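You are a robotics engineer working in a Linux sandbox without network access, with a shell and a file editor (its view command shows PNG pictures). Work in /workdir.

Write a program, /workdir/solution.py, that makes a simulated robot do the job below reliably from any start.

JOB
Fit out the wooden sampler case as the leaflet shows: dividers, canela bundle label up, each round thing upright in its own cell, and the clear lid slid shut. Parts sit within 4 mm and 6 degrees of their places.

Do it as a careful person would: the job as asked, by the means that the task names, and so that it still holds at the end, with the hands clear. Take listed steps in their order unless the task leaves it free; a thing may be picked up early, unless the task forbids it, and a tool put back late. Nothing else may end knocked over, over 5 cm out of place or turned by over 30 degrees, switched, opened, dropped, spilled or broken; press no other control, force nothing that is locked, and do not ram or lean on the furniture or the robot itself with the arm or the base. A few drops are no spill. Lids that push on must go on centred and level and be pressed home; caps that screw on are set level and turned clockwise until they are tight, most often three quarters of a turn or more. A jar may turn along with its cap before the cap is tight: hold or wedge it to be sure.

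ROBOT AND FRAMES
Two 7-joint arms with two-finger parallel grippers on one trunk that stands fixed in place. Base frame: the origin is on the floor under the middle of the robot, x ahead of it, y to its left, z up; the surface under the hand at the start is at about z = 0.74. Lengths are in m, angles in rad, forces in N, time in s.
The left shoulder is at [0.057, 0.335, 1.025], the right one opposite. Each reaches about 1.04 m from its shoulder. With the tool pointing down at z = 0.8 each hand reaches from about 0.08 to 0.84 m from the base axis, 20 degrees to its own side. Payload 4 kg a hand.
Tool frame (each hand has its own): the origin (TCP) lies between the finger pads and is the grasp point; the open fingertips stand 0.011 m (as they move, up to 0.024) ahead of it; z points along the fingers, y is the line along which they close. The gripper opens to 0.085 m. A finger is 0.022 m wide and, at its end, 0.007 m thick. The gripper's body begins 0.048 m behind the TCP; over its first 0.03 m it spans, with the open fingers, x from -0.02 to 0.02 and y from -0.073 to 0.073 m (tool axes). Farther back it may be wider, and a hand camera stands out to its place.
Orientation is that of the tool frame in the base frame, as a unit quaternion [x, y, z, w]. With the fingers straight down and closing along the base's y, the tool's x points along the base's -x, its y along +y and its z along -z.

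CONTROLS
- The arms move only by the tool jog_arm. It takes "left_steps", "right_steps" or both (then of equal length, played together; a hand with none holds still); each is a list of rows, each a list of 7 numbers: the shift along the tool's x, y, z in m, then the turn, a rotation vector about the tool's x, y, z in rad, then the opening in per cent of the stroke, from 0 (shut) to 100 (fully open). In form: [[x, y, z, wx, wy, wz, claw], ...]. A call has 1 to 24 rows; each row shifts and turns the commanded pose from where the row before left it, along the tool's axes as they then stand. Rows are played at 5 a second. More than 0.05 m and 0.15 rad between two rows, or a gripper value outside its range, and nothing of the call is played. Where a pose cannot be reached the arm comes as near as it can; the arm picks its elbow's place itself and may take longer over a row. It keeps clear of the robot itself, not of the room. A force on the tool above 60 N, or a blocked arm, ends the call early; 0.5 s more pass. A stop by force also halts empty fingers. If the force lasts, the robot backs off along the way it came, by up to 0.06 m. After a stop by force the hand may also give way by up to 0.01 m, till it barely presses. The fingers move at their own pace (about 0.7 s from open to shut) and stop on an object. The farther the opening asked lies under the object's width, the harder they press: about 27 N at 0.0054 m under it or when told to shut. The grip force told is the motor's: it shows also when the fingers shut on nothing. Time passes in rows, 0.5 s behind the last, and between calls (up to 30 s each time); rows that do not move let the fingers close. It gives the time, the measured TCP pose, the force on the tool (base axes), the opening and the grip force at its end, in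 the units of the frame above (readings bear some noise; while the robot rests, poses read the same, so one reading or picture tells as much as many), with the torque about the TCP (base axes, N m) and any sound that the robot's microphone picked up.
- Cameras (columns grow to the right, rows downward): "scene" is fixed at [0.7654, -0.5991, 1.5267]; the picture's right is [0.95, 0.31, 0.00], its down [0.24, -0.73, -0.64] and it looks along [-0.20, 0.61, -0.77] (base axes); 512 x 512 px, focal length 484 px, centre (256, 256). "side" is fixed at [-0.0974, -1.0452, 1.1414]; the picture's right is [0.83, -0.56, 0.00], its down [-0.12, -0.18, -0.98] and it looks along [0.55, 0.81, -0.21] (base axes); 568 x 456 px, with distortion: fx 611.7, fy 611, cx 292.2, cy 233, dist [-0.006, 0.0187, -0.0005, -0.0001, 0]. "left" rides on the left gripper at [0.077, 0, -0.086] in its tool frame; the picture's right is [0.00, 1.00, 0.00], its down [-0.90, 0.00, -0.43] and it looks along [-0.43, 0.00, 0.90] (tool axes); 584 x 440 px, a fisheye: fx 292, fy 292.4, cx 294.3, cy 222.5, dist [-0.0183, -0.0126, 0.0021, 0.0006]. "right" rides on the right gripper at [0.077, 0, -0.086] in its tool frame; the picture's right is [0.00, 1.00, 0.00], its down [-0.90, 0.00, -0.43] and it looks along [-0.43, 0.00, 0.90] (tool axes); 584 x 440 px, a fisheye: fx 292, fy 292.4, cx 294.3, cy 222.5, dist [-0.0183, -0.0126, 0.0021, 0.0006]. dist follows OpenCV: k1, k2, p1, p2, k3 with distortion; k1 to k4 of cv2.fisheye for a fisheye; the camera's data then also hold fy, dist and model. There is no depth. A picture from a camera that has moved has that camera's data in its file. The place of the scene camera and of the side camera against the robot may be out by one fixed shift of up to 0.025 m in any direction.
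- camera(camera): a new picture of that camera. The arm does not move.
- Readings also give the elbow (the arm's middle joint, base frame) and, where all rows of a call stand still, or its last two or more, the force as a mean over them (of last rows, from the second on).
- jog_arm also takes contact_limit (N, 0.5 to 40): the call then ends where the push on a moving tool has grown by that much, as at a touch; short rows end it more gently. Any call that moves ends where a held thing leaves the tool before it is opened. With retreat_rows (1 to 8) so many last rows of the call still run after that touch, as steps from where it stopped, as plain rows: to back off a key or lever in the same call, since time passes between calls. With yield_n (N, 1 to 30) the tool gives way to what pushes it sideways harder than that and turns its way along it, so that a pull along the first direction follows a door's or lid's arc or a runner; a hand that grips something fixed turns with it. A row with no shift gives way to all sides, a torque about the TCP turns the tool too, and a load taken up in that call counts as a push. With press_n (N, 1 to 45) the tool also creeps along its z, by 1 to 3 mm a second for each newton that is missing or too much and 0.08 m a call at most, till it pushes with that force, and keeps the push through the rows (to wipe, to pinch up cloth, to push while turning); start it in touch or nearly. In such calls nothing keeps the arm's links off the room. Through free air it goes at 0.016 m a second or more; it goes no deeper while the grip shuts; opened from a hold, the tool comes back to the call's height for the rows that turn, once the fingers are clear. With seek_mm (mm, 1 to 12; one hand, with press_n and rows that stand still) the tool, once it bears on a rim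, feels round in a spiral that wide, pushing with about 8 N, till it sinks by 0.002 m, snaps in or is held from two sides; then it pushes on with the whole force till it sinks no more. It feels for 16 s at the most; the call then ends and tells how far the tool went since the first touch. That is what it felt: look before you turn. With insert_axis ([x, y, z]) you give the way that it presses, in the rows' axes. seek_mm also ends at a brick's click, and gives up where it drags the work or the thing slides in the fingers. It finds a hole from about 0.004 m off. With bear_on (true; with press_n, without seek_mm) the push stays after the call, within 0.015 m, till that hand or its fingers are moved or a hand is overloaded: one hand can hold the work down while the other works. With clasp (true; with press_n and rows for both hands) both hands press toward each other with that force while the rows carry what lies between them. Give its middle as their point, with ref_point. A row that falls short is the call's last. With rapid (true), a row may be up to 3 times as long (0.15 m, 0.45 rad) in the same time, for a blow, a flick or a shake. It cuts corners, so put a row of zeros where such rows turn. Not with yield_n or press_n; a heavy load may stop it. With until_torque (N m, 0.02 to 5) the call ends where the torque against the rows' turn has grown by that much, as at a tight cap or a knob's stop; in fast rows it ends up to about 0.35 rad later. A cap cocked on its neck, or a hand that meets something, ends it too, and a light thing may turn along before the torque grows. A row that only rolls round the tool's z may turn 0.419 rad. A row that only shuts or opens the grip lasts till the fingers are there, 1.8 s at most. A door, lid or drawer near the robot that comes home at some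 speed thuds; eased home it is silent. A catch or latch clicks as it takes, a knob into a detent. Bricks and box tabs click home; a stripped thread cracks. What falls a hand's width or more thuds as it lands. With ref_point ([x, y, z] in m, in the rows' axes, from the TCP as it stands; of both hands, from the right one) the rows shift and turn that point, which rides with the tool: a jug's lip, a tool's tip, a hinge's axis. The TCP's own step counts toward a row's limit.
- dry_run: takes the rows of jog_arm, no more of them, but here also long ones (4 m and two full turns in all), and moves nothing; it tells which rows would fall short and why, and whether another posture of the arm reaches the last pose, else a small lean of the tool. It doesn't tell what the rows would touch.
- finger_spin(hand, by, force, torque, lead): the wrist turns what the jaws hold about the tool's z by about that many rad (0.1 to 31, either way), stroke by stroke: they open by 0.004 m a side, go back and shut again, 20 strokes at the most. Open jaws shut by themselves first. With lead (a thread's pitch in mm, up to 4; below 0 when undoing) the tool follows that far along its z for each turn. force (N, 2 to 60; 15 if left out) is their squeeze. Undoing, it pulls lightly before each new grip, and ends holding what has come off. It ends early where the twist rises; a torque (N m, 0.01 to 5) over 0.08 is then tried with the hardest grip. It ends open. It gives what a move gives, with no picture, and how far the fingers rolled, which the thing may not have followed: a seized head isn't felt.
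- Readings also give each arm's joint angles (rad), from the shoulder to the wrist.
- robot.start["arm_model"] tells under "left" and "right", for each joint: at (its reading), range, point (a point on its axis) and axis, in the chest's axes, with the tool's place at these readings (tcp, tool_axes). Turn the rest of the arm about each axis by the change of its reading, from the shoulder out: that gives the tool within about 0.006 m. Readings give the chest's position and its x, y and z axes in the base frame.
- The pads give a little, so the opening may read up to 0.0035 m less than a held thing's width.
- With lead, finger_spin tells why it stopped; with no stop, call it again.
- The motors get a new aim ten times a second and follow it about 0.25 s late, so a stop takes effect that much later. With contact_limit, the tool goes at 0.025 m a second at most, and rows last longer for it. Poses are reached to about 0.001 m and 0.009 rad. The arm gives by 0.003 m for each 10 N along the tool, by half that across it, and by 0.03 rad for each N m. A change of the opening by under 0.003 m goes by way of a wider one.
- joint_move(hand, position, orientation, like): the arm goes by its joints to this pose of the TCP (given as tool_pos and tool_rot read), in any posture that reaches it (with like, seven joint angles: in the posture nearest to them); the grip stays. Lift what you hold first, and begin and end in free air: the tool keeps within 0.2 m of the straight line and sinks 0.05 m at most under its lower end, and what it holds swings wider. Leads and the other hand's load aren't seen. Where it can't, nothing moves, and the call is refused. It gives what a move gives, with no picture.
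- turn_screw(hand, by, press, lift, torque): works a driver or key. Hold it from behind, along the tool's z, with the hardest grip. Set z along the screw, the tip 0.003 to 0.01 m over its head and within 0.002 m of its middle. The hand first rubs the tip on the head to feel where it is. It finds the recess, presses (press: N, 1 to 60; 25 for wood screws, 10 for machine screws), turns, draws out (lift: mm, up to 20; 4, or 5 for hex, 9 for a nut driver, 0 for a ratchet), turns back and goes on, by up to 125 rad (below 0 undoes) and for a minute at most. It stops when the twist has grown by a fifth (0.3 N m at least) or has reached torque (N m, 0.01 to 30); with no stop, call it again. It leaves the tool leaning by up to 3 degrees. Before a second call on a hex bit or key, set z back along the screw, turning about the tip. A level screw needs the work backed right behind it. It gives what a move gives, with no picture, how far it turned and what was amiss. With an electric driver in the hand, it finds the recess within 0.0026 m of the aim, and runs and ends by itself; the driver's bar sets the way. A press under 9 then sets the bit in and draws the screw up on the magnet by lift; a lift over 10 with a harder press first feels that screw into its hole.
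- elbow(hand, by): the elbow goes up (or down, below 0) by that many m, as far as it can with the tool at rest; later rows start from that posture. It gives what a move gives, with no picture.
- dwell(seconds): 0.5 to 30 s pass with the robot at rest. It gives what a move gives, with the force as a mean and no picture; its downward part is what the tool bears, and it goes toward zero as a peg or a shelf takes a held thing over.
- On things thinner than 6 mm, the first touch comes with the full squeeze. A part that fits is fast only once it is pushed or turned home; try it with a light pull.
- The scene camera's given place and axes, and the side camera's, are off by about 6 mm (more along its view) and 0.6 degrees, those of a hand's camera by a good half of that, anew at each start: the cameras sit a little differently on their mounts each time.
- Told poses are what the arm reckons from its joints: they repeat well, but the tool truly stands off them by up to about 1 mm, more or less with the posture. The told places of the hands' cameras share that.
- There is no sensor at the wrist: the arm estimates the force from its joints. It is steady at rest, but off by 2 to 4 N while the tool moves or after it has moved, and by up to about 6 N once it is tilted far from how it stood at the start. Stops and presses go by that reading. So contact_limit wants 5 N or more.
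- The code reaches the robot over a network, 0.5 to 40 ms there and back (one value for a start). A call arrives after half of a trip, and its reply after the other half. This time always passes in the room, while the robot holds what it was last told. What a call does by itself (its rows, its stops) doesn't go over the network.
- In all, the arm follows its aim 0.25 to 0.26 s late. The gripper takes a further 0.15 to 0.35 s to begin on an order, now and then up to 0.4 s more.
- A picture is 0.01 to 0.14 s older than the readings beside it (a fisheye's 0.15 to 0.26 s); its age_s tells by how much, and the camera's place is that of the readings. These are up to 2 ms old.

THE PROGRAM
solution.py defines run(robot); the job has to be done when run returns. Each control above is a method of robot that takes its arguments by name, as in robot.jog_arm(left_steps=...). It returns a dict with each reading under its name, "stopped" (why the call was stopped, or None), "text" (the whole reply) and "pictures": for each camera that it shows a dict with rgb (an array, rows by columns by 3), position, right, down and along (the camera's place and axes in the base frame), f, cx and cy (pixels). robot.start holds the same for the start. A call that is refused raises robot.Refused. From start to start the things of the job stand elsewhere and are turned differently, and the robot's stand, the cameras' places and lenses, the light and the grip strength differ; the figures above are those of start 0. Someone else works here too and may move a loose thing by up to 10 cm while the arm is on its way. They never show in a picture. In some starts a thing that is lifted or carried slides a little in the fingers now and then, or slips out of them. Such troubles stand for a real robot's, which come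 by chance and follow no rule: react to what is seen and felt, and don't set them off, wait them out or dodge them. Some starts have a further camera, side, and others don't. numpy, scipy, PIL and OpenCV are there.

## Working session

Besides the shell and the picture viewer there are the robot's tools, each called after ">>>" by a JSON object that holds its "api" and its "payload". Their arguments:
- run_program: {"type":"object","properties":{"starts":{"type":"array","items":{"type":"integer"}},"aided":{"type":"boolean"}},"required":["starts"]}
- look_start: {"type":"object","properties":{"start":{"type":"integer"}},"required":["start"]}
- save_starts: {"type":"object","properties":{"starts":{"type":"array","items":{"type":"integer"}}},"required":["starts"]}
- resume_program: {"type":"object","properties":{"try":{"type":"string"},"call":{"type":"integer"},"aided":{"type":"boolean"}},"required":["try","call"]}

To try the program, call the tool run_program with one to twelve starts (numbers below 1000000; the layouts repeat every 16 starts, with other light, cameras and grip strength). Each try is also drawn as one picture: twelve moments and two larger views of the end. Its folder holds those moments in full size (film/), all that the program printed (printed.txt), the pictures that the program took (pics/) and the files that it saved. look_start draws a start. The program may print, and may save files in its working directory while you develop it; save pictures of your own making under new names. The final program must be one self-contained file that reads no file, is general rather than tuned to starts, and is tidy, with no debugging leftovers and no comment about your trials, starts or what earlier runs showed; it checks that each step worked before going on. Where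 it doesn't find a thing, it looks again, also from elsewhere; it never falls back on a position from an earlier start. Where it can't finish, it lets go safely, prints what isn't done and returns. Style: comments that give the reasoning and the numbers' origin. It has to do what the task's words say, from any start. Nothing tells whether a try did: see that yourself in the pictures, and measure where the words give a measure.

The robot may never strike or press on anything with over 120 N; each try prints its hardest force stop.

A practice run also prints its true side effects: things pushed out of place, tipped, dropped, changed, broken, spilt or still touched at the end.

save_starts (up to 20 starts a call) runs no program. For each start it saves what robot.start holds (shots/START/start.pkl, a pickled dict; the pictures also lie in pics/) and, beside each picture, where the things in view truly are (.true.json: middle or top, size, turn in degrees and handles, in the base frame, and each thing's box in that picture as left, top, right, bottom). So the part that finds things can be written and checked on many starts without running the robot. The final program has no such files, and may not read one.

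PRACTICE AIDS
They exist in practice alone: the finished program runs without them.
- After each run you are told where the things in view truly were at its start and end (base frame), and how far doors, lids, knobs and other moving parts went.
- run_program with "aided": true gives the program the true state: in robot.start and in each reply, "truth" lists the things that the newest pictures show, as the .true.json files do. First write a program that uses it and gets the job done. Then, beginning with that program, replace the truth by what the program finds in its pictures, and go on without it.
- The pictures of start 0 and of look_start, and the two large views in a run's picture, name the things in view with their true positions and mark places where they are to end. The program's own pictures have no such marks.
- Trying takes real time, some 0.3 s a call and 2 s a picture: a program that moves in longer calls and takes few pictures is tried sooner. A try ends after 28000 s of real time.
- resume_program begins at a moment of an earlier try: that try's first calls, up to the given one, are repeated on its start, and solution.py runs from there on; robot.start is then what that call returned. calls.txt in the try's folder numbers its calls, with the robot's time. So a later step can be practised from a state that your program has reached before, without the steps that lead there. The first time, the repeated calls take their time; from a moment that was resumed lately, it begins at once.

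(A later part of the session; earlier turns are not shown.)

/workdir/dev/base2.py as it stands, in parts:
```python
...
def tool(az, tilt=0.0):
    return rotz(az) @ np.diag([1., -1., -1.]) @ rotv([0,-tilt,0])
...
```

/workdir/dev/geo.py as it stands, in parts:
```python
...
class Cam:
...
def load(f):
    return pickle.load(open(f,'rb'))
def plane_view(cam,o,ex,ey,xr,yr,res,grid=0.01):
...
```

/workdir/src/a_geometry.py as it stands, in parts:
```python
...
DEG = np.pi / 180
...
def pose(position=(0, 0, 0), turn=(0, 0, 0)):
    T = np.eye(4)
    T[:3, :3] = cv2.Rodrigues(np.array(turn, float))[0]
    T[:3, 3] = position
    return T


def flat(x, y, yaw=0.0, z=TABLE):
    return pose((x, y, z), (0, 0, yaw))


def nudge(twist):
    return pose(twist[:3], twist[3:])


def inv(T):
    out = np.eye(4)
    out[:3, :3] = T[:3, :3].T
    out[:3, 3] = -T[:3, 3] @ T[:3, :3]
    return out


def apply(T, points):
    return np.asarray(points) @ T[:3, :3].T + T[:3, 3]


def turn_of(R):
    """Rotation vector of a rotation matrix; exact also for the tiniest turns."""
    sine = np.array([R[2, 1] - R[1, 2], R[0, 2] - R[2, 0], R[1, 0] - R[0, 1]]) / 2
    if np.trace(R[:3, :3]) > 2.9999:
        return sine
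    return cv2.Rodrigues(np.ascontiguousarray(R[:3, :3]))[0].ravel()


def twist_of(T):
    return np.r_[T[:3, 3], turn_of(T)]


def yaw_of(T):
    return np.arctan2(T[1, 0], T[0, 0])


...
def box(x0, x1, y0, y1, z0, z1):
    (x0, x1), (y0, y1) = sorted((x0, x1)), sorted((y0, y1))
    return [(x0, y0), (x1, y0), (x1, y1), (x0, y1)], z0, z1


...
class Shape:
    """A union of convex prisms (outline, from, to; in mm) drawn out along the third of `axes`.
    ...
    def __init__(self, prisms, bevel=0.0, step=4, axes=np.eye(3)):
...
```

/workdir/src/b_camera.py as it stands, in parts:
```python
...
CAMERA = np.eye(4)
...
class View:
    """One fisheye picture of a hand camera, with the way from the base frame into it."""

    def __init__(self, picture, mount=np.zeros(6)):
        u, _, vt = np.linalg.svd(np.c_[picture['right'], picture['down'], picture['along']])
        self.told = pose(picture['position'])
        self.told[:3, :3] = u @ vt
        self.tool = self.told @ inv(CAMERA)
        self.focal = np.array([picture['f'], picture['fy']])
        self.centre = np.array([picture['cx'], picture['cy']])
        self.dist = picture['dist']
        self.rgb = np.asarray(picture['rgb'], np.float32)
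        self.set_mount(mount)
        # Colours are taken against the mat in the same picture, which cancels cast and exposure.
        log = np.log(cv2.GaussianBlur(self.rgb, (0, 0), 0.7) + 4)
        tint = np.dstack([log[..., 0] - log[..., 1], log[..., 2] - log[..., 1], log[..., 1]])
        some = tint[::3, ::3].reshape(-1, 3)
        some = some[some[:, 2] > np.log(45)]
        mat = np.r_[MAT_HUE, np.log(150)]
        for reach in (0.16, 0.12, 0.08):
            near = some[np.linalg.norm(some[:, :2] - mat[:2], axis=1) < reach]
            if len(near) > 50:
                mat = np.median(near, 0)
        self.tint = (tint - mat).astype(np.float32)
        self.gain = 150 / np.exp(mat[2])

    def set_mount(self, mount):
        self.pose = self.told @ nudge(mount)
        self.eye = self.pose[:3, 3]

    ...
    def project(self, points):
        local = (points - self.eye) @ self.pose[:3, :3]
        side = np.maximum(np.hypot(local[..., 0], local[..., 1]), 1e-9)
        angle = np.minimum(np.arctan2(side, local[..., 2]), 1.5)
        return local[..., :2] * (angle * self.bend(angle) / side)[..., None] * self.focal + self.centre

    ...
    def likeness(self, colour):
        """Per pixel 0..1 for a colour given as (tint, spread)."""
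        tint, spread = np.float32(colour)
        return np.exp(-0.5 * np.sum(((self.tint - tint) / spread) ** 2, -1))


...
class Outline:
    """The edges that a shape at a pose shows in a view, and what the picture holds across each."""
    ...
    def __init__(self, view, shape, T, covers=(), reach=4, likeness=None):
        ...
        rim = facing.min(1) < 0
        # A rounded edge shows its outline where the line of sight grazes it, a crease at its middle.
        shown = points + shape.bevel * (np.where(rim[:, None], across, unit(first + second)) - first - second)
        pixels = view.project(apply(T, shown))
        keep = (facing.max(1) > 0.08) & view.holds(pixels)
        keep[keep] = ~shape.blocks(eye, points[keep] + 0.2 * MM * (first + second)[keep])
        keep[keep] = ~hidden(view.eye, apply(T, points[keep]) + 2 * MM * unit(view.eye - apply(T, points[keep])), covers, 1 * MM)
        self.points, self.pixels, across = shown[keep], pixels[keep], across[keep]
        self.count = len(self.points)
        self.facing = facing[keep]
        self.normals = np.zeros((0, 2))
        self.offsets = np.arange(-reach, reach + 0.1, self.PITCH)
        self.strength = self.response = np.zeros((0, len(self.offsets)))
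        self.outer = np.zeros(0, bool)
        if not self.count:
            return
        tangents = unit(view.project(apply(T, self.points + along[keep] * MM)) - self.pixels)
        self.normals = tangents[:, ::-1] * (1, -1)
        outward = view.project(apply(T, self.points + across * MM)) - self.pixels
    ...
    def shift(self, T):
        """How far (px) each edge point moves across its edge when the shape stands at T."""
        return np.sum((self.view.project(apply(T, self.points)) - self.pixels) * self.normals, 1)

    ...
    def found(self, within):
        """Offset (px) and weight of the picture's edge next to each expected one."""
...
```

View /tmp/m.png

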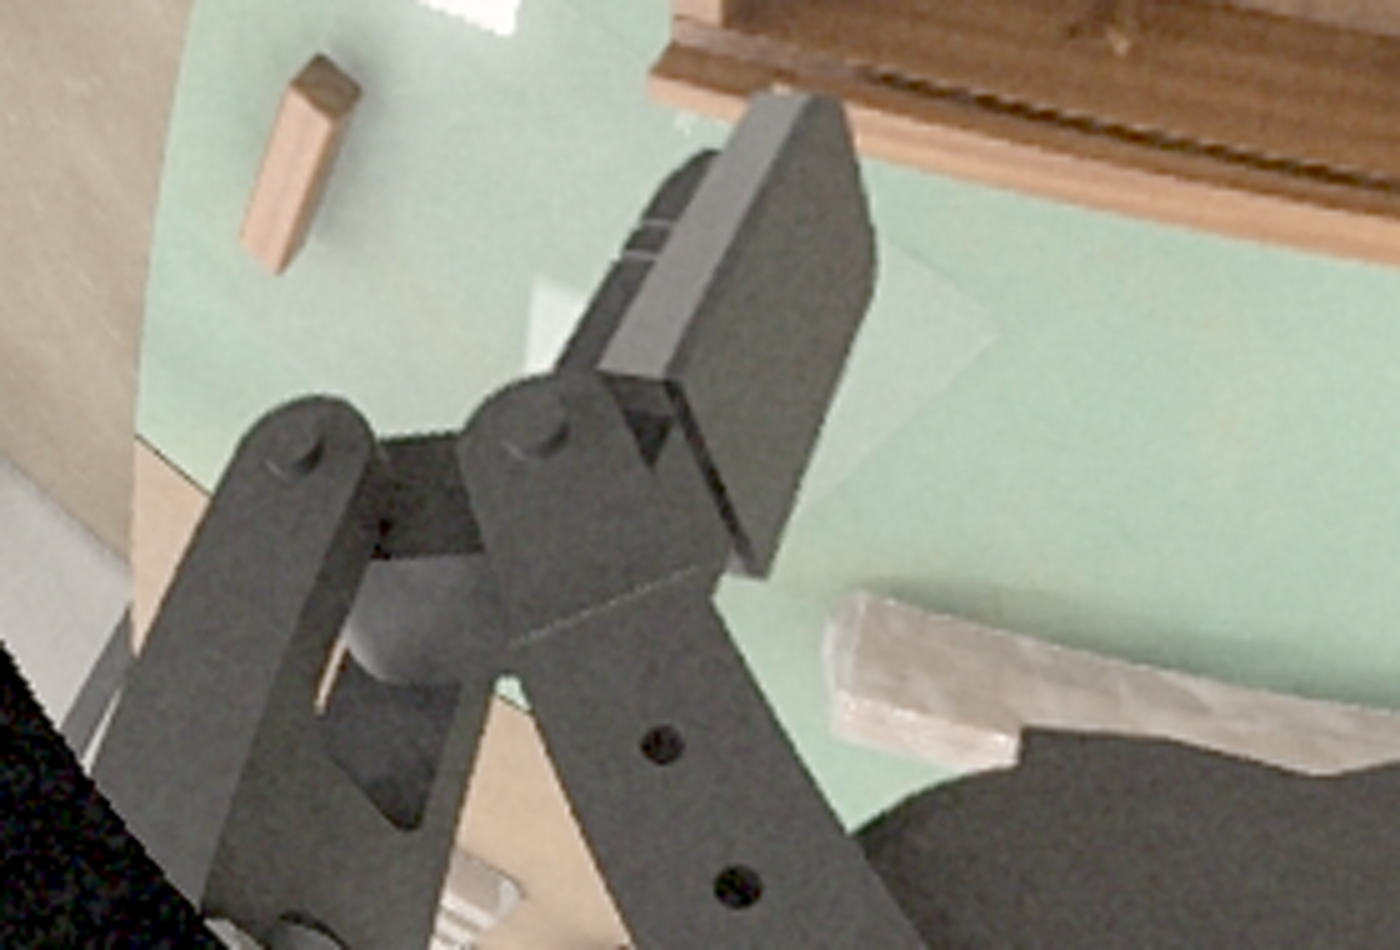

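```bash
cd /workdir; python3 - <<'EOF'
import sys,glob; sys.path.insert(0,'dev')
from t_cal import *
from scipy.spatial.transform import Rotation as Rot
for f in sorted(glob.glob('runs/006_start17/*.pkl'))+sorted(glob.glob('runs/006_start22/*.pkl'))+sorted(glob.glob('runs/005*/right*.pkl')):
    r=pickle.load(open(f,'rb')); v=View(r[0]); T=np.eye(4); T[:3,3],T[:3,:3]=r[2][0][0]; print(f[5:],twist_of(inv(T)@v.tool)*1e3, r[2][0][1], np.round(T[:3,3],4))
print(r[1].keys()); print(r[1]['text'])
EOF
cat runs/006_start17/calls.txt | head -20 | cut -c1-200
```

```text
006_start17/k0.pkl [ 0.841  0.221  0.076  0.915 -0.448  0.911] 0.0851 [0.489 0.134 0.91 ]
006_start17/k1.pkl [-0.21   0.748 -0.098  1.703  0.937  1.809] 0.0851 [0.49  0.08  0.871]
006_start17/k2.pkl [-0.842 -0.677  0.355 -1.24   2.526  0.231] 0.0851 [0.545 0.077 0.871]
006_start17/k3.pkl [ 0.496  0.585  0.034 -1.73   1.376  2.568] 0.0851 [0.535 0.145 0.91 ]
006_start17/k4.pkl [-0.473  0.253 -0.376  0.57   0.158  1.104] 0.0851 [0.483 0.126 0.87 ]
006_start17/k5.pkl [-0.225 -0.691 -0.015  1.736  1.826  2.114] 0.0851 [0.499 0.073 0.87 ]
006_start17/s0.pkl [-1.04   0.445 -0.076  1.188  1.585  1.033] 0.0851 [ 0.56 -0.2   1.05]
006_start17/s1.pkl [-0.114  0.318  0.075 -0.586  0.985  1.612] 0.0851 [0.56 0.3  1.05]
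006_start17/s2.pkl [ 0.346  1.128 -0.136  1.307  0.257  2.193] 0.0851 [0.559 0.    1.05 ]
006_start22/k0.pkl [-0.679  0.387 -0.092  2.205  1.819  0.806] 0.0851 [ 0.666 -0.008  0.909]
006_start22/k1.pkl [-1.183 -0.551  0.025 -1.647  3.552  0.87 ] 0.0851 [ 0.683 -0.041  0.87 ]
006_start22/k2.pkl [ 0.302 -1.012 -0.032 -1.184  1.266  1.145] 0.0851 [ 0.699 -0.076  0.87 ]
006_start22/k3.pkl [-0.404 -0.289  0.142  0.553 -0.026  0.223] 0.0851 [0.68  0.039 0.911]
006_start22/k4.pkl [-0.137 -0.695 -0.113  2.872  2.424  2.088] 0.0851 [0.664 0.006 0.87 ]
006_start22/k5.pkl [ 0.498  0.044  0.106 -0.632  3.663  1.286] 0.0851 [ 0.646 -0.025  0.871]
006_start22/s0.pkl [-0.078 -1.337  0.039 -1.167  2.137  0.325] 0.0851 [ 0.56 -0.2   1.05]
006_start22/s1.pkl [-0.76  -0.229  0.033  0.311  0.449  1.864] 0.0851 [0.56 0.3  1.05]
006_start22/s2.pkl [-1.125 -0.349  0.154  0.975  2.013  0.22 ] 0.0851 [ 0.56 -0.    1.05]
1 2.3 s jog_arm
2 5.5 s jog_arm
3 7.3 s joint_move
4 8.4 s jog_arm
5 8.5 s camera
6 13.8 s jog_arm
7 16.9 s jog_arm
8 18.4 s joint_move
9 19.6 s jog_arm
10 19.6 s camera
11 21.5 s jog_arm
12 25.1 s jog_arm
13 25.1 s camera
14 27.4 s jog_arm
15 27.4 s camera
16 31.0 s jog_arm
17 31.0 s camera
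18 34.5 s jog_arm
19 34.5 s camera
20 38.8 s jog_armTraceback (most recent call last):
  File "<stdin>", line 5, in <module>
IndexError: tuple index out of range
```

```bash
cd /workdir; python3 - <<'EOF'
import sys,glob; sys.path.insert(0,'dev')
from t_cal import *
from scipy.spatial.transform import Rotation as Rot
for f in sorted(glob.glob('runs/006_start17/*.pkl'))+sorted(glob.glob('runs/006_start22/*.pkl'))+sorted(glob.glob('runs/006_start24/*.pkl')):
    r=pickle.load(open(f,'rb')); v=View(r[0]); T=np.eye(4); T[:3,3],T[:3,:3]=r[2][0][0]; print(f[5:],(v.tool[:3,3]-T[:3,3])*1e3,turn_of(v.tool@inv(T))*1e3, np.round(T[:3,3],4), round(yaw_of(T)/DEG))
print(r[1].keys()); print(r[1]['text'][:600]); print({k:v for k,v in r[0].items() if k!='rgb'}); print(r[2])
EOF
```

```text
006_start17/k0.pkl [ 0.479 -0.726 -0.074] [ 0.979 -0.279 -0.911] [0.489 0.134 0.91 ] -42
006_start17/k1.pkl [ 0.367 -0.685  0.101] [ 1.883  0.5   -1.804] [0.49  0.08  0.871] 44
006_start17/k2.pkl [ 0.023 -1.081 -0.354] [ 2.733  0.671 -0.226] [0.545 0.077 0.871] 130
006_start17/k3.pkl [-0.729 -0.239 -0.033] [-0.627  2.13  -2.56 ] [0.535 0.145 0.91 ] -112
006_start17/k4.pkl [-0.537 -0.016  0.375] [ 0.442 -0.394 -1.104] [0.483 0.126 0.87 ] -26
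006_start17/k5.pkl [-0.71   0.157  0.013] [ 2.459  0.562 -2.111] [0.499 0.073 0.87 ] 59
006_start17/s0.pkl [ 0.444 -1.04   0.072] [ 1.582  1.187 -1.038] [ 0.56 -0.2   1.05] 90
006_start17/s1.pkl [-0.318  0.114 -0.075] [-0.984  0.587 -1.612] [0.56 0.3  1.05] -90
006_start17/s2.pkl [ 0.351 -1.127  0.136] [ 1.303 -0.252 -2.195] [0.559 0.    1.05 ] 0
006_start22/k0.pkl [-0.67   0.402  0.094] [-0.507 -2.813 -0.808] [ 0.666 -0.008  0.909] -61
006_start22/k1.pkl [-1.304 -0.002 -0.022] [ 0.011 -3.915 -0.868] [ 0.683 -0.041  0.87 ] 25
006_start22/k2.pkl [-1.053 -0.084  0.031] [ 1.61  -0.648 -1.142] [ 0.699 -0.076  0.87 ] 111
006_start22/k3.pkl [ 0.429  0.249 -0.143] [-0.205 -0.514 -0.223] [0.68  0.039 0.911] -114
006_start22/k4.pkl [0.209 0.677 0.113] [ 1.375 -3.493 -2.097] [0.664 0.006 0.87 ] -28
006_start22/k5.pkl [ 0.304  0.397 -0.106] [ 2.757 -2.497 -1.279] [ 0.646 -0.025  0.871] 58
006_start22/s0.pkl [-1.337 -0.08  -0.037] [ 2.139 -1.165 -0.323] [ 0.56 -0.2   1.05] 90
006_start22/s1.pkl [ 0.231  0.759 -0.032] [-0.445 -0.31  -1.865] [0.56 0.3  1.05] -90
006_start22/s2.pkl [-1.126  0.347 -0.154] [ 0.979 -2.011 -0.22 ] [ 0.56 -0.    1.05] 0
006_start24/k0.pkl [-1.172  0.108  0.083] [-2.381  0.062  0.163] [0.618 0.072 0.91 ] -53
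006_start24/k1.pkl [-1.097  0.191 -0.15 ] [-1.122 -0.717  0.183] [0.627 0.033 0.87 ] 33
006_start24/k2.pkl [-1.249  0.254 -0.097] [ 1.041 -0.135 -0.675] [0.66  0.008 0.87 ] 119
006_start24/k3.pkl [ 0.069  0.38  -0.039] [-2.534  0.205 -0.801] [0.675 0.092 0.909] -111
006_start24/k4.pkl [0.019 0.361 0.073] [ 0.395  0.363 -1.037] [0.625 0.071 0.87 ] -25
006_start24/k5.pkl [0.193 0.135 0.06 ] [ 0.477 -1.123  0.685] [0.642 0.019 0.87 ] 61
006_start24/s0.pkl [-0.899 -0.033 -0.035] [ 1.672 -0.8    0.191] [ 0.56 -0.2   1.05] 90
006_start24/s1.pkl [ 0.058  0.391 -0.026] [-2.008  0.264 -0.349] [0.56 0.3  1.05] -90
006_start24/s2.pkl [-1.098 -0.136 -0.119] [-1.027 -1.676  0.502] [0.56 0.   1.05] 0
dict_keys(['stopped', 'text', 'taken', 'truth'])
taken
{'position': array([0.636, 0.001, 1.136]), 'right': array([ 0.004, -1.   ,  0.001]), 'down': array([-0.901, -0.004,  0.434]), 'along': array([-0.434, -0.003, -0.901]), 'f': 292.0, 'cx': 294.3, 'cy': 222.5, 'fy': 292.4, 'dist': array([-0.018, -0.013,  0.002,  0.001]), 'model': 'fisheye', 'age_s': 0.211}
[((array([0.56, 0.  , 1.05]), array([[ 1.   ,  0.004, -0.004],
       [ 0.004, -1.   , -0.   ],
       [-0.004, -0.   , -1.   ]])), 0.0853)]
```

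```bash
cd /workdir; python3 - <<'EOF'
import re
s=open('src/b_camera.py').read()
s=s.replace('''    def __init__(self, picture, mount=np.zeros(6)):
        u, _, vt = np.linalg.svd(np.c_[picture['right'], picture['down'], picture['along']])
        self.told = pose(picture['position'])
        self.told[:3, :3] = u @ vt
        self.tool = self.told @ inv(CAMERA)
''','''    def __init__(self, picture, tool, mount=np.zeros(6)):
        self.tool = tool
''').replace("self.pose = self.told @ nudge(mount)","self.pose = self.tool @ CAMERA @ nudge(mount)")
s=s.replace("        self.count = len(self.points)\n","        self.count = len(self.points)\n        self.dbg = first[keep], second[keep], across, rim[keep], points[keep]\n")
open('src/b_camera.py','w').write(s)
EOF
cat > dev/t_cal.py <<'EOF'
import sys,pickle,glob
exec(open('/workdir/src/a_geometry.py').read()+open('/workdir/src/b_camera.py').read())
np.set_printoptions(precision=3,suppress=True,linewidth=160)
def case(bev=1.0,W=102,D=84,H=56,Hf=46,t=8):
    P=[box(-W,W,-D,D,0,6),box(-W,W,D-t,D,0,H),box(-W,W,-D,-D+t,0,Hf)]
    for s in (-1,1):
        P+=[box(s*(W-t),s*W,-D,D,0,Hf),box(s*98,s*W,-D,D,0,H),box(s*(W-t),s*W,-64,D,50,H)]
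    return Shape(P,bev)
def pads(w=85,t=7.5,h=11,tip=11,bev=0.3):
    out=[(-h,tip-37),(h,tip-37),(h,tip-3),(h-1,tip-1),(h-3,tip),(-h+3,tip),(-h+1,tip-1),(-h,tip-3)]
    return Shape([(out,w/2,w/2+t),(out,-w/2-t,-w/2)],bev,step=1.5,axes=np.array([[1.,0,0],[0,0,1],[0,1,0]]))
def hand(w=85,tip=11):
    P=[]
    for s in (-1,1):
        P+=[box(-11,11,s*w/2,s*(w/2+7.5),tip-37.5,tip),box(-7.5,7.5,s*(w/2+2),s*(w/2+14.6),tip-45,tip-6.5),box(-19.5,19.5,s*(w/2),s*(w/2+32),tip-70,tip-38)]
    return Shape(P)
WOOD=((0.6,-0.23,-0.5),(0.22,0.25,1.0))
def draw(v,os,scale=2):
    im=cv2.resize(np.clip(255*(v.rgb[...,::-1]/255)**0.7,0,255).astype(np.uint8),None,fx=scale,fy=scale,interpolation=cv2.INTER_CUBIC)
    for o in os:
      for p,ou in zip(o.pixels,o.outer): cv2.circle(im,tuple(np.int32(((p+.5)*scale-.5)*16)),12,(255,0,0) if ou else (255,255,0),-1,cv2.LINE_AA,4)
    return im
def mk(r,mode):
    T=np.eye(4); T[:3,3],T[:3,:3]=r[2][0][0]; p=r[0]
    if mode=='cam':
        u,_,vt=np.linalg.svd(np.c_[p['right'],p['down'],p['along']]); T=pose(p['position']); T[:3,:3]=u@vt; T=T@inv(CAMERA)
    return View(p,T)
def calib(D,names,S,mode,PS=None,outer_only=False):
    recs=[pickle.load(open(f'{D}/{n}.pkl','rb')) for n in names]
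    t=[t for t in recs[-1][1]['truth'] if t['name'].startswith('wooden')][0]
    V=[mk(r,mode) for r in recs]; H=hand()
    x=np.r_[np.zeros(6),t['centre'][:2],t['yaw']*DEG]
    for it,w in enumerate((8,5,3,2,1.5,1.2,1)):
        obs=[]
        for v in V:
            v.set_mount(x[:6]); o=Outline(v,S,flat(*x[6:9]),[(H,v.tool)],reach=int(2*w)+2,likeness=v.likeness(WOOD)); off,wt=o.found(w)
            if it<2 or outer_only: wt=wt*o.outer
            obs.append((o,off,wt,None))
            if PS is not None and it>1:
                o=Outline(v,PS,v.tool,reach=int(2*w)+2); off,wt=o.found(w*1.5); obs.append((o,off,wt*o.outer*(o.points[:,2]>-0.02)*PW,v.tool))
        def res(x):
            r=[]
            for o,off,wt,T in obs:
                o.view.set_mount(x[:6]); r.append((o.shift(flat(*x[6:9]) if T is None else T)-off)*wt)
            return np.concatenate(r+[x[:3]/3e-3,x[3:6]/5e-3])
        sol=least_squares(res,x,loss='cauchy',f_scale=w/2,x_scale=1e-3); x=sol.x
    print(D[-7:],mode,x[:3]*1e3,x[3:6]/DEG,x[6:8]*1e3,round(x[8]/DEG,2),t['centre'][:2],t['yaw'],'cost %.3f'%(sol.cost/len(sol.fun)),'mad',[round(float(np.median(abs(off[(wt>.5*wt.max())&o.outer]))),2) for o,off,wt,T in obs])
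    return obs,x
PW=1
if __name__=='__main__':
  S=case(0.3)
  for mode in ('cam','tool'):
    for s in (17,22,24):
        for n in ('s2,k0,k1,k2','k3,k4,k5'): calib(f'runs/006_start{s}',n.split(','),S,mode,outer_only=True)
EOF
python3 dev/t_cal.py
```

```text
start17 cam [ 1.818  0.219 -1.414] [-0.053  0.221  0.18 ] [518.992 107.415] -63.78 [0.519, 0.108] -64.0 cost 0.013 mad [0.14, 0.21, 0.28, 0.15]
start17 cam [-0.933  2.476  4.98 ] [ 0.059 -0.337 -0.028] [517.586 108.32 ] -63.64 [0.519, 0.108] -64.0 cost 0.012 mad [0.17, 0.2, 0.16]
start22 cam [ 0.811 -1.677 -2.79 ] [-0.245 -0.334  0.232] [719.884 -24.069] -94.37 [0.72, -0.024] -94.0 cost 0.012 mad [0.13, 0.19, 0.12, 0.13]
start22 cam [ 0.486  0.034 -4.479] [ 0.157 -0.108 -0.419] [721.283 -22.593] -93.49 [0.72, -0.024] -94.0 cost 0.012 mad [0.13, 0.16, 0.15]
start24 cam [-0.706  2.406 -5.602] [-0.068  0.003  0.285] [659.776  54.474] -14.12 [0.661, 0.054] -14.0 cost 0.010 mad [0.13, 0.11, 0.1, 0.15]
start24 cam [-0.388  0.481 -1.873] [-0.134  0.409  0.021] [661.377  54.88 ] -13.67 [0.661, 0.054] -14.0 cost 0.011 mad [0.14, 0.14, 0.24]
start17 tool [ 1.77  0.41 -1.33] [0.048 0.208 0.113] [518.818 108.113] -63.65 [0.519, 0.108] -64.0 cost 0.014 mad [0.18, 0.22, 0.19, 0.11]
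start17 tool [-0.702  2.317  4.684] [ 0.099 -0.4   -0.018] [518.536 108.186] -63.55 [0.519, 0.108] -64.0 cost 0.010 mad [0.09, 0.11, 0.18]
start22 tool [ 0.34  -1.58  -2.905] [-0.247 -0.187 -0.023] [720.46 -23.99] -94.0 [0.72, -0.024] -94.0 cost 0.011 mad [0.14, 0.16, 0.14, 0.12]
start22 tool [ 0.809  0.892 -4.386] [ 0.411 -0.316  0.038] [720.514 -23.599] -93.93 [0.72, -0.024] -94.0 cost 0.013 mad [0.14, 0.21, 0.14]
start24 tool [-0.604  2.419 -5.602] [-0.003 -0.037  0.484] [661.039  54.322] -14.32 [0.661, 0.054] -14.0 cost 0.011 mad [0.14, 0.12, 0.13, 0.15]
start24 tool [-0.547  0.751 -1.908] [-0.068  0.454  0.057] [661.232  54.679] -13.69 [0.661, 0.054] -14.0 cost 0.012 mad [0.15, 0.18, 0.15]
```

```bash
cd /workdir; cat > dev/t_cal2.py <<'EOF'
from t_cal import *
import t_cal,collections
t_cal.PW=float(sys.argv[1])
S=case(0.3); PS=pads(t=float(sys.argv[2]),w=float(sys.argv[3]),tip=float(sys.argv[4]))
G=collections.defaultdict(list)
for s in (17,22,24):
    for n in ('s2,k0,k1,k2','k3,k4,k5'):
        obs,x=calib(f'runs/006_start{s}',n.split(','),S,'tool',PS,outer_only=True)
        loc=collections.defaultdict(list)
        for o,off,wt,T in obs:
            Tt=flat(*x[6:9]) if T is None else T
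            off,wt=o.found(2.5)
            f,sec,ac,rim,P=o.dbg
            sc=np.linalg.norm(o.view.project(apply(Tt,o.points+ac*MM))-o.pixels,axis=1)
            al=np.abs(np.cross(f,sec))
            for i in np.where(wt>.5)[0]:
                p=np.round(P[i]*1e3,1); p[al[i]>.5]=0
                if T is None: p[0]=abs(p[0])
                key=('case' if T is None else 'pad',tuple(p),'rim' if rim[i] else 'crease',bool(o.outer[i]))
                G[key].append((off[i]/sc[i],np.arctan2(ac[i]@(f[i]-sec[i]),ac[i]@(f[i]+sec[i])))); loc[key].append(off[i]/sc[i])
        print({tuple(map(float,k[1])):round(float(np.median(v)),2) for k,v in loc.items() if k[0]=='pad' and len(v)>15 and k[3]})
for k in sorted(G):
    a=np.array(G[k])
    if len(a)>60: print(k[0],np.array(k[1]),k[2:],len(a),np.percentile(a[:,0],[25,50,75]).round(2))
cv2.imwrite('/tmp/m.png',draw(obs[-1][0].view,[obs[-1][0],obs[-2][0]],5)[1200:1900,600:2300])
EOF
python3 dev/t_cal2.py 0.01 7.5 85 11
```

```text
start17 tool [ 1.775  0.415 -1.329] [0.049 0.208 0.111] [518.818 108.113] -63.65 [0.519, 0.108] -64.0 cost 0.009 mad [0.18, 1.26, 0.22, 1.15, 0.19, 1.2, 0.11, 1.08]
{(0.0, 50.0, -26.0): -0.97, (-11.0, 0.0, -26.0): 0.66, (11.0, 50.0, 0.0): -0.89, (0.0, 42.5, 11.0): 0.24, (-11.0, 42.5, 0.0): 0.43, (0.0, -50.0, -26.0): 0.15, (11.0, -50.0, 0.0): 0.1, (0.0, -42.5, 11.0): -0.67, (-11.0, -42.5, 0.0): -0.65}
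start17 tool [-0.704  2.317  4.683] [ 0.099 -0.4   -0.017] [518.535 108.186] -63.55 [0.519, 0.108] -64.0 cost 0.006 mad [0.09, 0.9, 0.11, 0.54, 0.18, 0.89]
{(0.0, 50.0, -26.0): 0.34, (-11.0, 0.0, -26.0): 0.95, (11.0, 50.0, 0.0): -0.17, (0.0, 42.5, 11.0): -0.61, (-11.0, 42.5, 0.0): -0.32, (0.0, -50.0, -26.0): -0.14, (11.0, -50.0, 0.0): -0.4, (0.0, -42.5, 11.0): -0.38, (-11.0, -42.5, 0.0): -0.15}
start22 tool [ 0.344 -1.58  -2.906] [-0.247 -0.188 -0.022] [720.461 -23.99 ] -94.0 [0.72, -0.024] -94.0 cost 0.007 mad [0.14, 0.65, 0.16, 0.67, 0.14, 0.71, 0.12, 0.75]
{(0.0, 50.0, -26.0): -0.72, (-11.0, 0.0, -26.0): 0.69, (11.0, 50.0, 0.0): -0.45, (0.0, 42.5, 11.0): -0.1, (-11.0, 42.5, 0.0): -0.05, (0.0, -50.0, -26.0): -0.53, (11.0, -50.0, 0.0): -0.26, (0.0, -42.5, 11.0): -0.32, (-11.0, -42.5, 0.0): -0.3}
start22 tool [ 0.811  0.89  -4.386] [ 0.411 -0.317  0.04 ] [720.513 -23.602] -93.94 [0.72, -0.024] -94.0 cost 0.008 mad [0.14, 0.65, 0.2, 0.67, 0.14, 0.47]
{(0.0, 50.0, -26.0): -0.86, (-11.0, 0.0, -26.0): 0.33, (11.0, 50.0, 0.0): -0.13, (0.0, 42.5, 11.0): -0.29, (-11.0, 42.5, 0.0): -0.4, (0.0, -50.0, -26.0): -0.99, (11.0, -50.0, 0.0): -0.53, (0.0, -42.5, 11.0): -0.03, (-11.0, -42.5, 0.0): -0.0}
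start24 tool [-0.604  2.419 -5.602] [-0.003 -0.037  0.483] [661.04   54.322] -14.31 [0.661, 0.054] -14.0 cost 0.007 mad [0.14, 0.7, 0.12, 0.69, 0.14, 0.67, 0.14, 0.64]
{(0.0, 50.0, -26.0): -0.72, (-11.0, 0.0, -26.0): 0.55, (11.0, 50.0, 0.0): -0.58, (0.0, 42.5, 11.0): -0.2, (-11.0, 42.5, 0.0): 0.11, (0.0, -50.0, -26.0): -1.08, (11.0, -50.0, 0.0): -0.33, (0.0, -42.5, 11.0): -0.23, (-11.0, -42.5, 0.0): -0.26}
start24 tool [-0.549  0.751 -1.907] [-0.068  0.454  0.06 ] [661.232  54.679] -13.69 [0.661, 0.054] -14.0 cost 0.008 mad [0.15, 0.72, 0.18, 0.82, 0.15, 0.99]
{(0.0, 50.0, -26.0): -0.42, (-11.0, 0.0, -26.0): 0.61, (11.0, 50.0, 0.0): -0.08, (0.0, 42.5, 11.0): -0.49, (-11.0, 42.5, 0.0): -0.37, (0.0, -50.0, -26.0): -0.6, (11.0, -50.0, 0.0): -0.44, (0.0, -42.5, 11.0): -0.3, (-11.0, -42.5, 0.0): -0.07}
case [  0. -84.  46.] ('rim', True) 1017 [-0.22 -0.1   0.02]
case [  0. -76.  46.] ('crease', False) 916 [0.61 0.7  0.82]
case [ 0. 76. 56.] ('crease', False) 815 [0.89 1.01 1.13]
case [ 0. 84. 56.] ('rim', True) 902 [-0.29 -0.09  0.05]
case [94.  0. 46.] ('crease', False) 1251 [-1.    0.25  0.58]
case [94.  0. 50.] ('rim', False) 1222 [-1.    0.17  0.78]
case [94.  0. 56.] ('crease', False) 1212 [0.78 0.94 1.14]
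case [ 98. -84.   0.] ('rim', True) 62 [0.22 0.36 0.59]
case [98.  0. 56.] ('crease', False) 157 [0.58 0.78 0.93]
case [102.   0.   0.] ('rim', True) 91 [-0.52 -0.34 -0.25]
case [102.   0.  56.] ('crease', False) 81 [-0.27 -0.19 -0.04]
case [102.   0.  56.] ('rim', True) 2607 [-0.04  0.04  0.13]
pad [-11.  -42.5   0. ] ('rim', True) 466 [-0.34 -0.21 -0.08]
pad [-11.   0. -26.] ('rim', True) 160 [0.41 0.65 0.8 ]
pad [-11.   42.5   0. ] ('rim', True) 451 [-0.34 -0.03  0.21]
pad [  0. -50. -26.] ('rim', True) 152 [-0.69 -0.43 -0.06]
pad [  0.  -42.5 -26. ] ('crease', False) 228 [-0.74 -0.62 -0.31]
pad [  0.  -42.5  11. ] ('rim', True) 231 [-0.42 -0.32 -0.21]
pad [  0.   42.5 -26. ] ('crease', False) 274 [-0.75 -0.6  -0.25]
pad [ 0.  42.5 11. ] ('rim', True) 224 [-0.43 -0.2  -0.08]
pad [  0.  50. -26.] ('rim', True) 180 [-0.95 -0.66 -0.38]
pad [ 11. -50.   0.] ('rim', True) 478 [-0.44 -0.34 -0.23]
pad [ 11.  -42.5   0. ] ('crease', False) 154 [-1.31 -1.28 -1.16]
pad [ 11.   0. -26.] ('crease', False) 192 [0.43 0.54 0.81]
pad [11.  42.5  0. ] ('crease', False) 243 [-1.27 -0.98 -0.67]
pad [11. 50.  0.] ('rim', True) 478 [-0.6  -0.43 -0.15]
```

View /tmp/m.png

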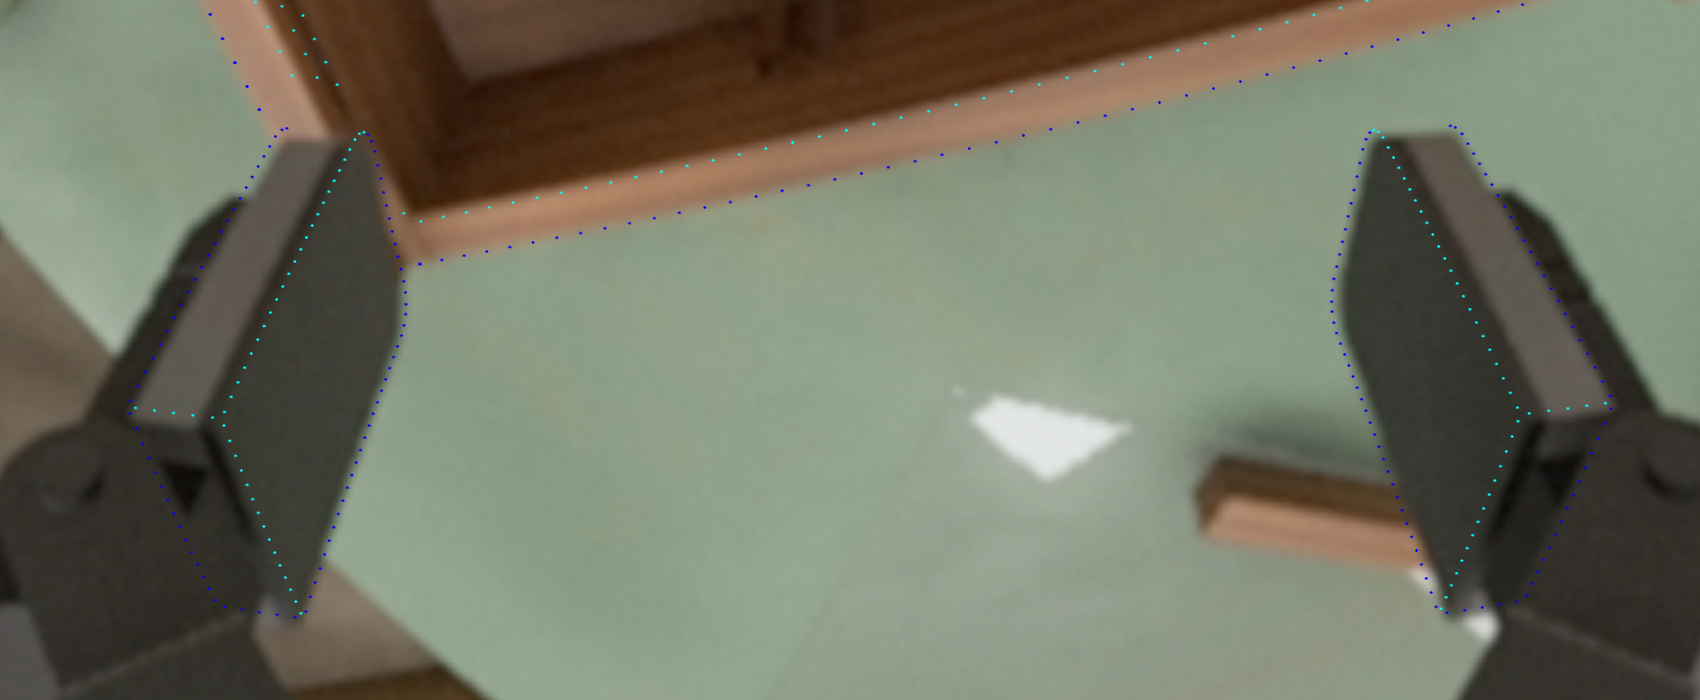

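```bash
cd /workdir; cat > dev/t_cal3.py <<'EOF'
from t_cal import *
import collections
def pads2(w,t,tip,c):
    P=[]
    for s in (-1,1): P+=[box(-11,11,s*w/2,s*(w/2+t),tip-37,tip-c),box(-8,8,s*w/2,s*(w/2+t),tip-37,tip)]
    return Shape(P,0,step=1.2)
S=case(float(sys.argv[5])); PS=pads2(*map(float,sys.argv[1:5])); H=hand()
G=collections.defaultdict(list)
def cal(recs,shared,PW,g=False):
    t=[t for t in recs[-1][1]['truth'] if t['name'].startswith('wooden')][0]
    V=[mk(r,'tool') for r in recs]
    x=np.r_[np.zeros(6),np.tile(np.r_[t['centre'][:2],t['yaw']*DEG],1 if shared else len(V))]
    C=lambda x,i: flat(*x[6:9]) if shared else flat(*x[6+3*i:9+3*i])
    for it,w in enumerate((10,8,5,3,2,1.5,1.2,1)):
        obs=[]
        for i,v in enumerate(V):
            v.set_mount(x[:6]); o=Outline(v,S,C(x,i),[(H,v.tool)],reach=int(2*w)+2,likeness=v.likeness(WOOD)); off,wt=o.found(w)
            obs.append((o,off,wt*o.outer,i))
            o=Outline(v,PS,v.tool,reach=int(2*w)+2,likeness=v.likeness(((0.1,0.1,-1.9),(0.6,0.6,0.7)))); off,wt=o.found(w); P=o.points*1e3
            obs.append((o,off,wt*o.outer*((P[:,2]>5)|((abs(P[:,1])<43)&(P[:,2]>-22)))*PW,None))
        def res(x):
            r=[]
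            for o,off,wt,i in obs:
                o.view.set_mount(x[:6]); r.append((o.shift(o.view.tool if i is None else C(x,i))-off)*wt)
            return np.concatenate(r+[x[:3]/3e-3,x[3:6]/5e-3])
        sol=least_squares(res,x,loss='cauchy',f_scale=w/2,x_scale=1e-3); x=sol.x
    if g:
      for o,off,wt,i in obs:
        if i is None:
            f,sec,ac,rim,P=o.dbg; al=np.abs(np.cross(f,sec)); off,_=o.found(2)
            for j in np.where(wt>.5*PW)[0]:
                p=np.round(P[j]*1e3,1); p[al[j]>.5]=0; p[1]=abs(p[1]); G[tuple(p)].append(off[j])
    print('shared' if shared else 'free  ',len(V),PW,x[:3]*1e3,x[3:6]/DEG,' | '.join('%.2f %.2f %.2f'%(a[0]*1e3,a[1]*1e3,a[2]/DEG) for a in x[6:].reshape(-1,3)))
for s in (17,22,24):
    for n in ('s2,k0,k1,k2','k3,k4,k5'):
        recs=[pickle.load(open(f'runs/006_start{s}/{k}.pkl','rb')) for k in n.split(',')]
        print(s,n); cal(recs,True,1,True); cal(recs,False,1)
        if len(sys.argv)>6:
            for r in recs: cal([r],False,1)
for k in sorted(G): print(np.array(k),len(G[k]),np.percentile(G[k],[25,50,75]).round(2))
EOF
cd dev; ln -s ../runs runs 2>/dev/null; cd ..; python3 dev/t_cal3.py 85.4 7.2 10.8 2.8 0.3
```

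```text
17 s2,k0,k1,k2
shared 4 1 [ 2.281  0.409 -1.301] [ 0.081  0.153 -0.076] 518.86 108.15 -63.48
free   4 1 [ 2.521  0.378 -1.33 ] [0.098 0.084 0.006] 518.88 108.50 -63.40 | 518.88 107.72 -63.59 | 519.06 108.24 -63.55 | 518.92 108.38 -63.63
17 k3,k4,k5
shared 3 1 [-0.856  2.566  4.827] [ 0.173 -0.353 -0.034] 518.52 108.17 -63.53
free   3 1 [-0.816  2.58   4.803] [ 0.202 -0.322  0.055] 518.15 108.15 -63.55 | 518.58 107.93 -63.64 | 518.80 108.08 -63.62
22 s2,k0,k1,k2
shared 4 1 [ 0.55  -1.562 -2.85 ] [-0.235 -0.23  -0.024] 720.49 -24.00 -94.01
free   4 1 [ 0.606 -1.236 -2.952] [-0.014 -0.248 -0.01 ] 722.57 -24.06 -94.15 | 720.69 -24.70 -94.08 | 720.88 -23.72 -94.06 | 720.47 -23.47 -94.01
22 k3,k4,k5
shared 3 1 [ 0.757  1.081 -4.314] [ 0.465 -0.326  0.148] 720.45 -23.70 -94.04
free   3 1 [ 0.801  1.006 -4.309] [ 0.418 -0.342  0.16 ] 720.44 -23.54 -94.10 | 720.61 -23.68 -93.99 | 720.31 -23.85 -94.11
24 s2,k0,k1,k2
shared 4 1 [-0.758  2.232 -5.598] [-0.036  0.039  0.337] 661.00 54.40 -14.15
free   4 1 [-0.766  2.469 -5.676] [0.128 0.004 0.233] 661.63 55.18 -14.10 | 661.60 54.08 -14.04 | 661.22 54.82 -14.05 | 660.55 54.70 -14.06
24 k3,k4,k5
shared 3 1 [-0.337  0.978 -1.741] [-0.002  0.357  0.218] 661.22 54.67 -13.88
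free   3 1 [-0.329  0.77  -1.814] [0.009 0.295 0.013] 661.65 54.38 -13.65 | 661.83 54.77 -13.65 | 660.86 55.13 -13.75
[-11.   42.7   0. ] 989 [-0.26 -0.15 -0.06]
[-8.  42.7  0. ] 81 [0.08 0.29 0.75]
[ 0.  42.7  8. ] 226 [0.49 1.32 1.94]
[ 0.  42.7 10.8] 578 [-0.36 -0.12  0.04]
[ 8.   0.  10.8] 37 [0.43 0.69 1.02]
[11.  0.  8.] 281 [-1.32 -0.88 -0.55]
[11.  49.9  0. ] 119 [-1.35 -1.2  -1.03]
```

```bash
cd /workdir; python3 - <<'EOF'
import pickle,numpy as np
np.set_printoptions(precision=3,suppress=True,linewidth=160)
st=pickle.load(open('shots/0/start.pkl','rb'))
print([k for k in st]); m=st['arm_model']['right']; print(m)
import sys; sys.path.insert(0,'dev')
from geo import *
from scipy.spatial.transform import Rotation as Rot
ims=[]
for s in (0,5,9):
    st=pickle.load(open(f'shots/{s}/start.pkl','rb'))
    if 'side' not in st['pictures']: continue
    c=Cam(st['pictures']['side']); p=np.array(st['right_tool_pos']); R=Rot.from_quat(st['right_tool_rot']).as_matrix()
    print(c.p)
    ims.append(plane_view(c,p,R[:,0],-R[:,2],(-0.14,0.14),(-0.03,0.36),0.0005,0.02))
cv2.imwrite('/tmp/m.png',np.hstack(ims))
EOF
```

```text
['stopped', 'text', 't', 'left_tool_pos', 'left_tool_rot', 'left_ft_force', 'left_moment', 'left_opening', 'left_grip_force', 'left_joint angles', 'left_elbow', 'right_tool_pos', 'right_tool_rot', 'right_ft_force', 'right_moment', 'right_opening', 'right_grip_force', 'right_joint angles', 'right_elbow', 'chest position', 'chest axes', 'pictures', 'arm_model']
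{'at': [0.35378, 0.38642, -0.3091, 1.33727, 0.11589, 1.43501, 2.48552], 'range': [[-3.05433, 3.05433], [-2.19911, 2.19911], [-3.05433, 3.05433], [0.03491, 2.53073], [-3.05433, 3.05433], [-2.04204, 2.04204], [-3.05433, 3.05433]], 'point': [[0.06, -0.33, -0.1284], [0.0619, -0.335, 0.0], [0.1385, -0.3135, 0.1949], [0.2091, -0.281, 0.3905], [0.3688, -0.1498, 0.3631], [0.4518, -0.0855, 0.3488], [0.4517, -0.0853, 0.1813]], 'axis': [[0.0, 0.0, 1.0], [-0.3465, 0.938, 0.0], [-0.3536, -0.1306, -0.9262], [-0.5944, 0.7959, 0.1147], [-0.7845, -0.6053, 0.135], [-0.6109, 0.7917, 0.0001], [-0.0002, -0.0003, 1.0]], 'slides': [False, False, False, False, False, False, False], 'tcp': [0.4517, -0.0853, 0.0393], 'tool_axes': [[-1.0, -0.001, -0.0002], [-0.001, 1.0, 0.0003], [0.0002, 0.0003, -1.0]]}
[-0.097 -1.045  1.141]
[ 0.036 -1.104  1.16 ]
[-0.115 -1.397  1.534]
```

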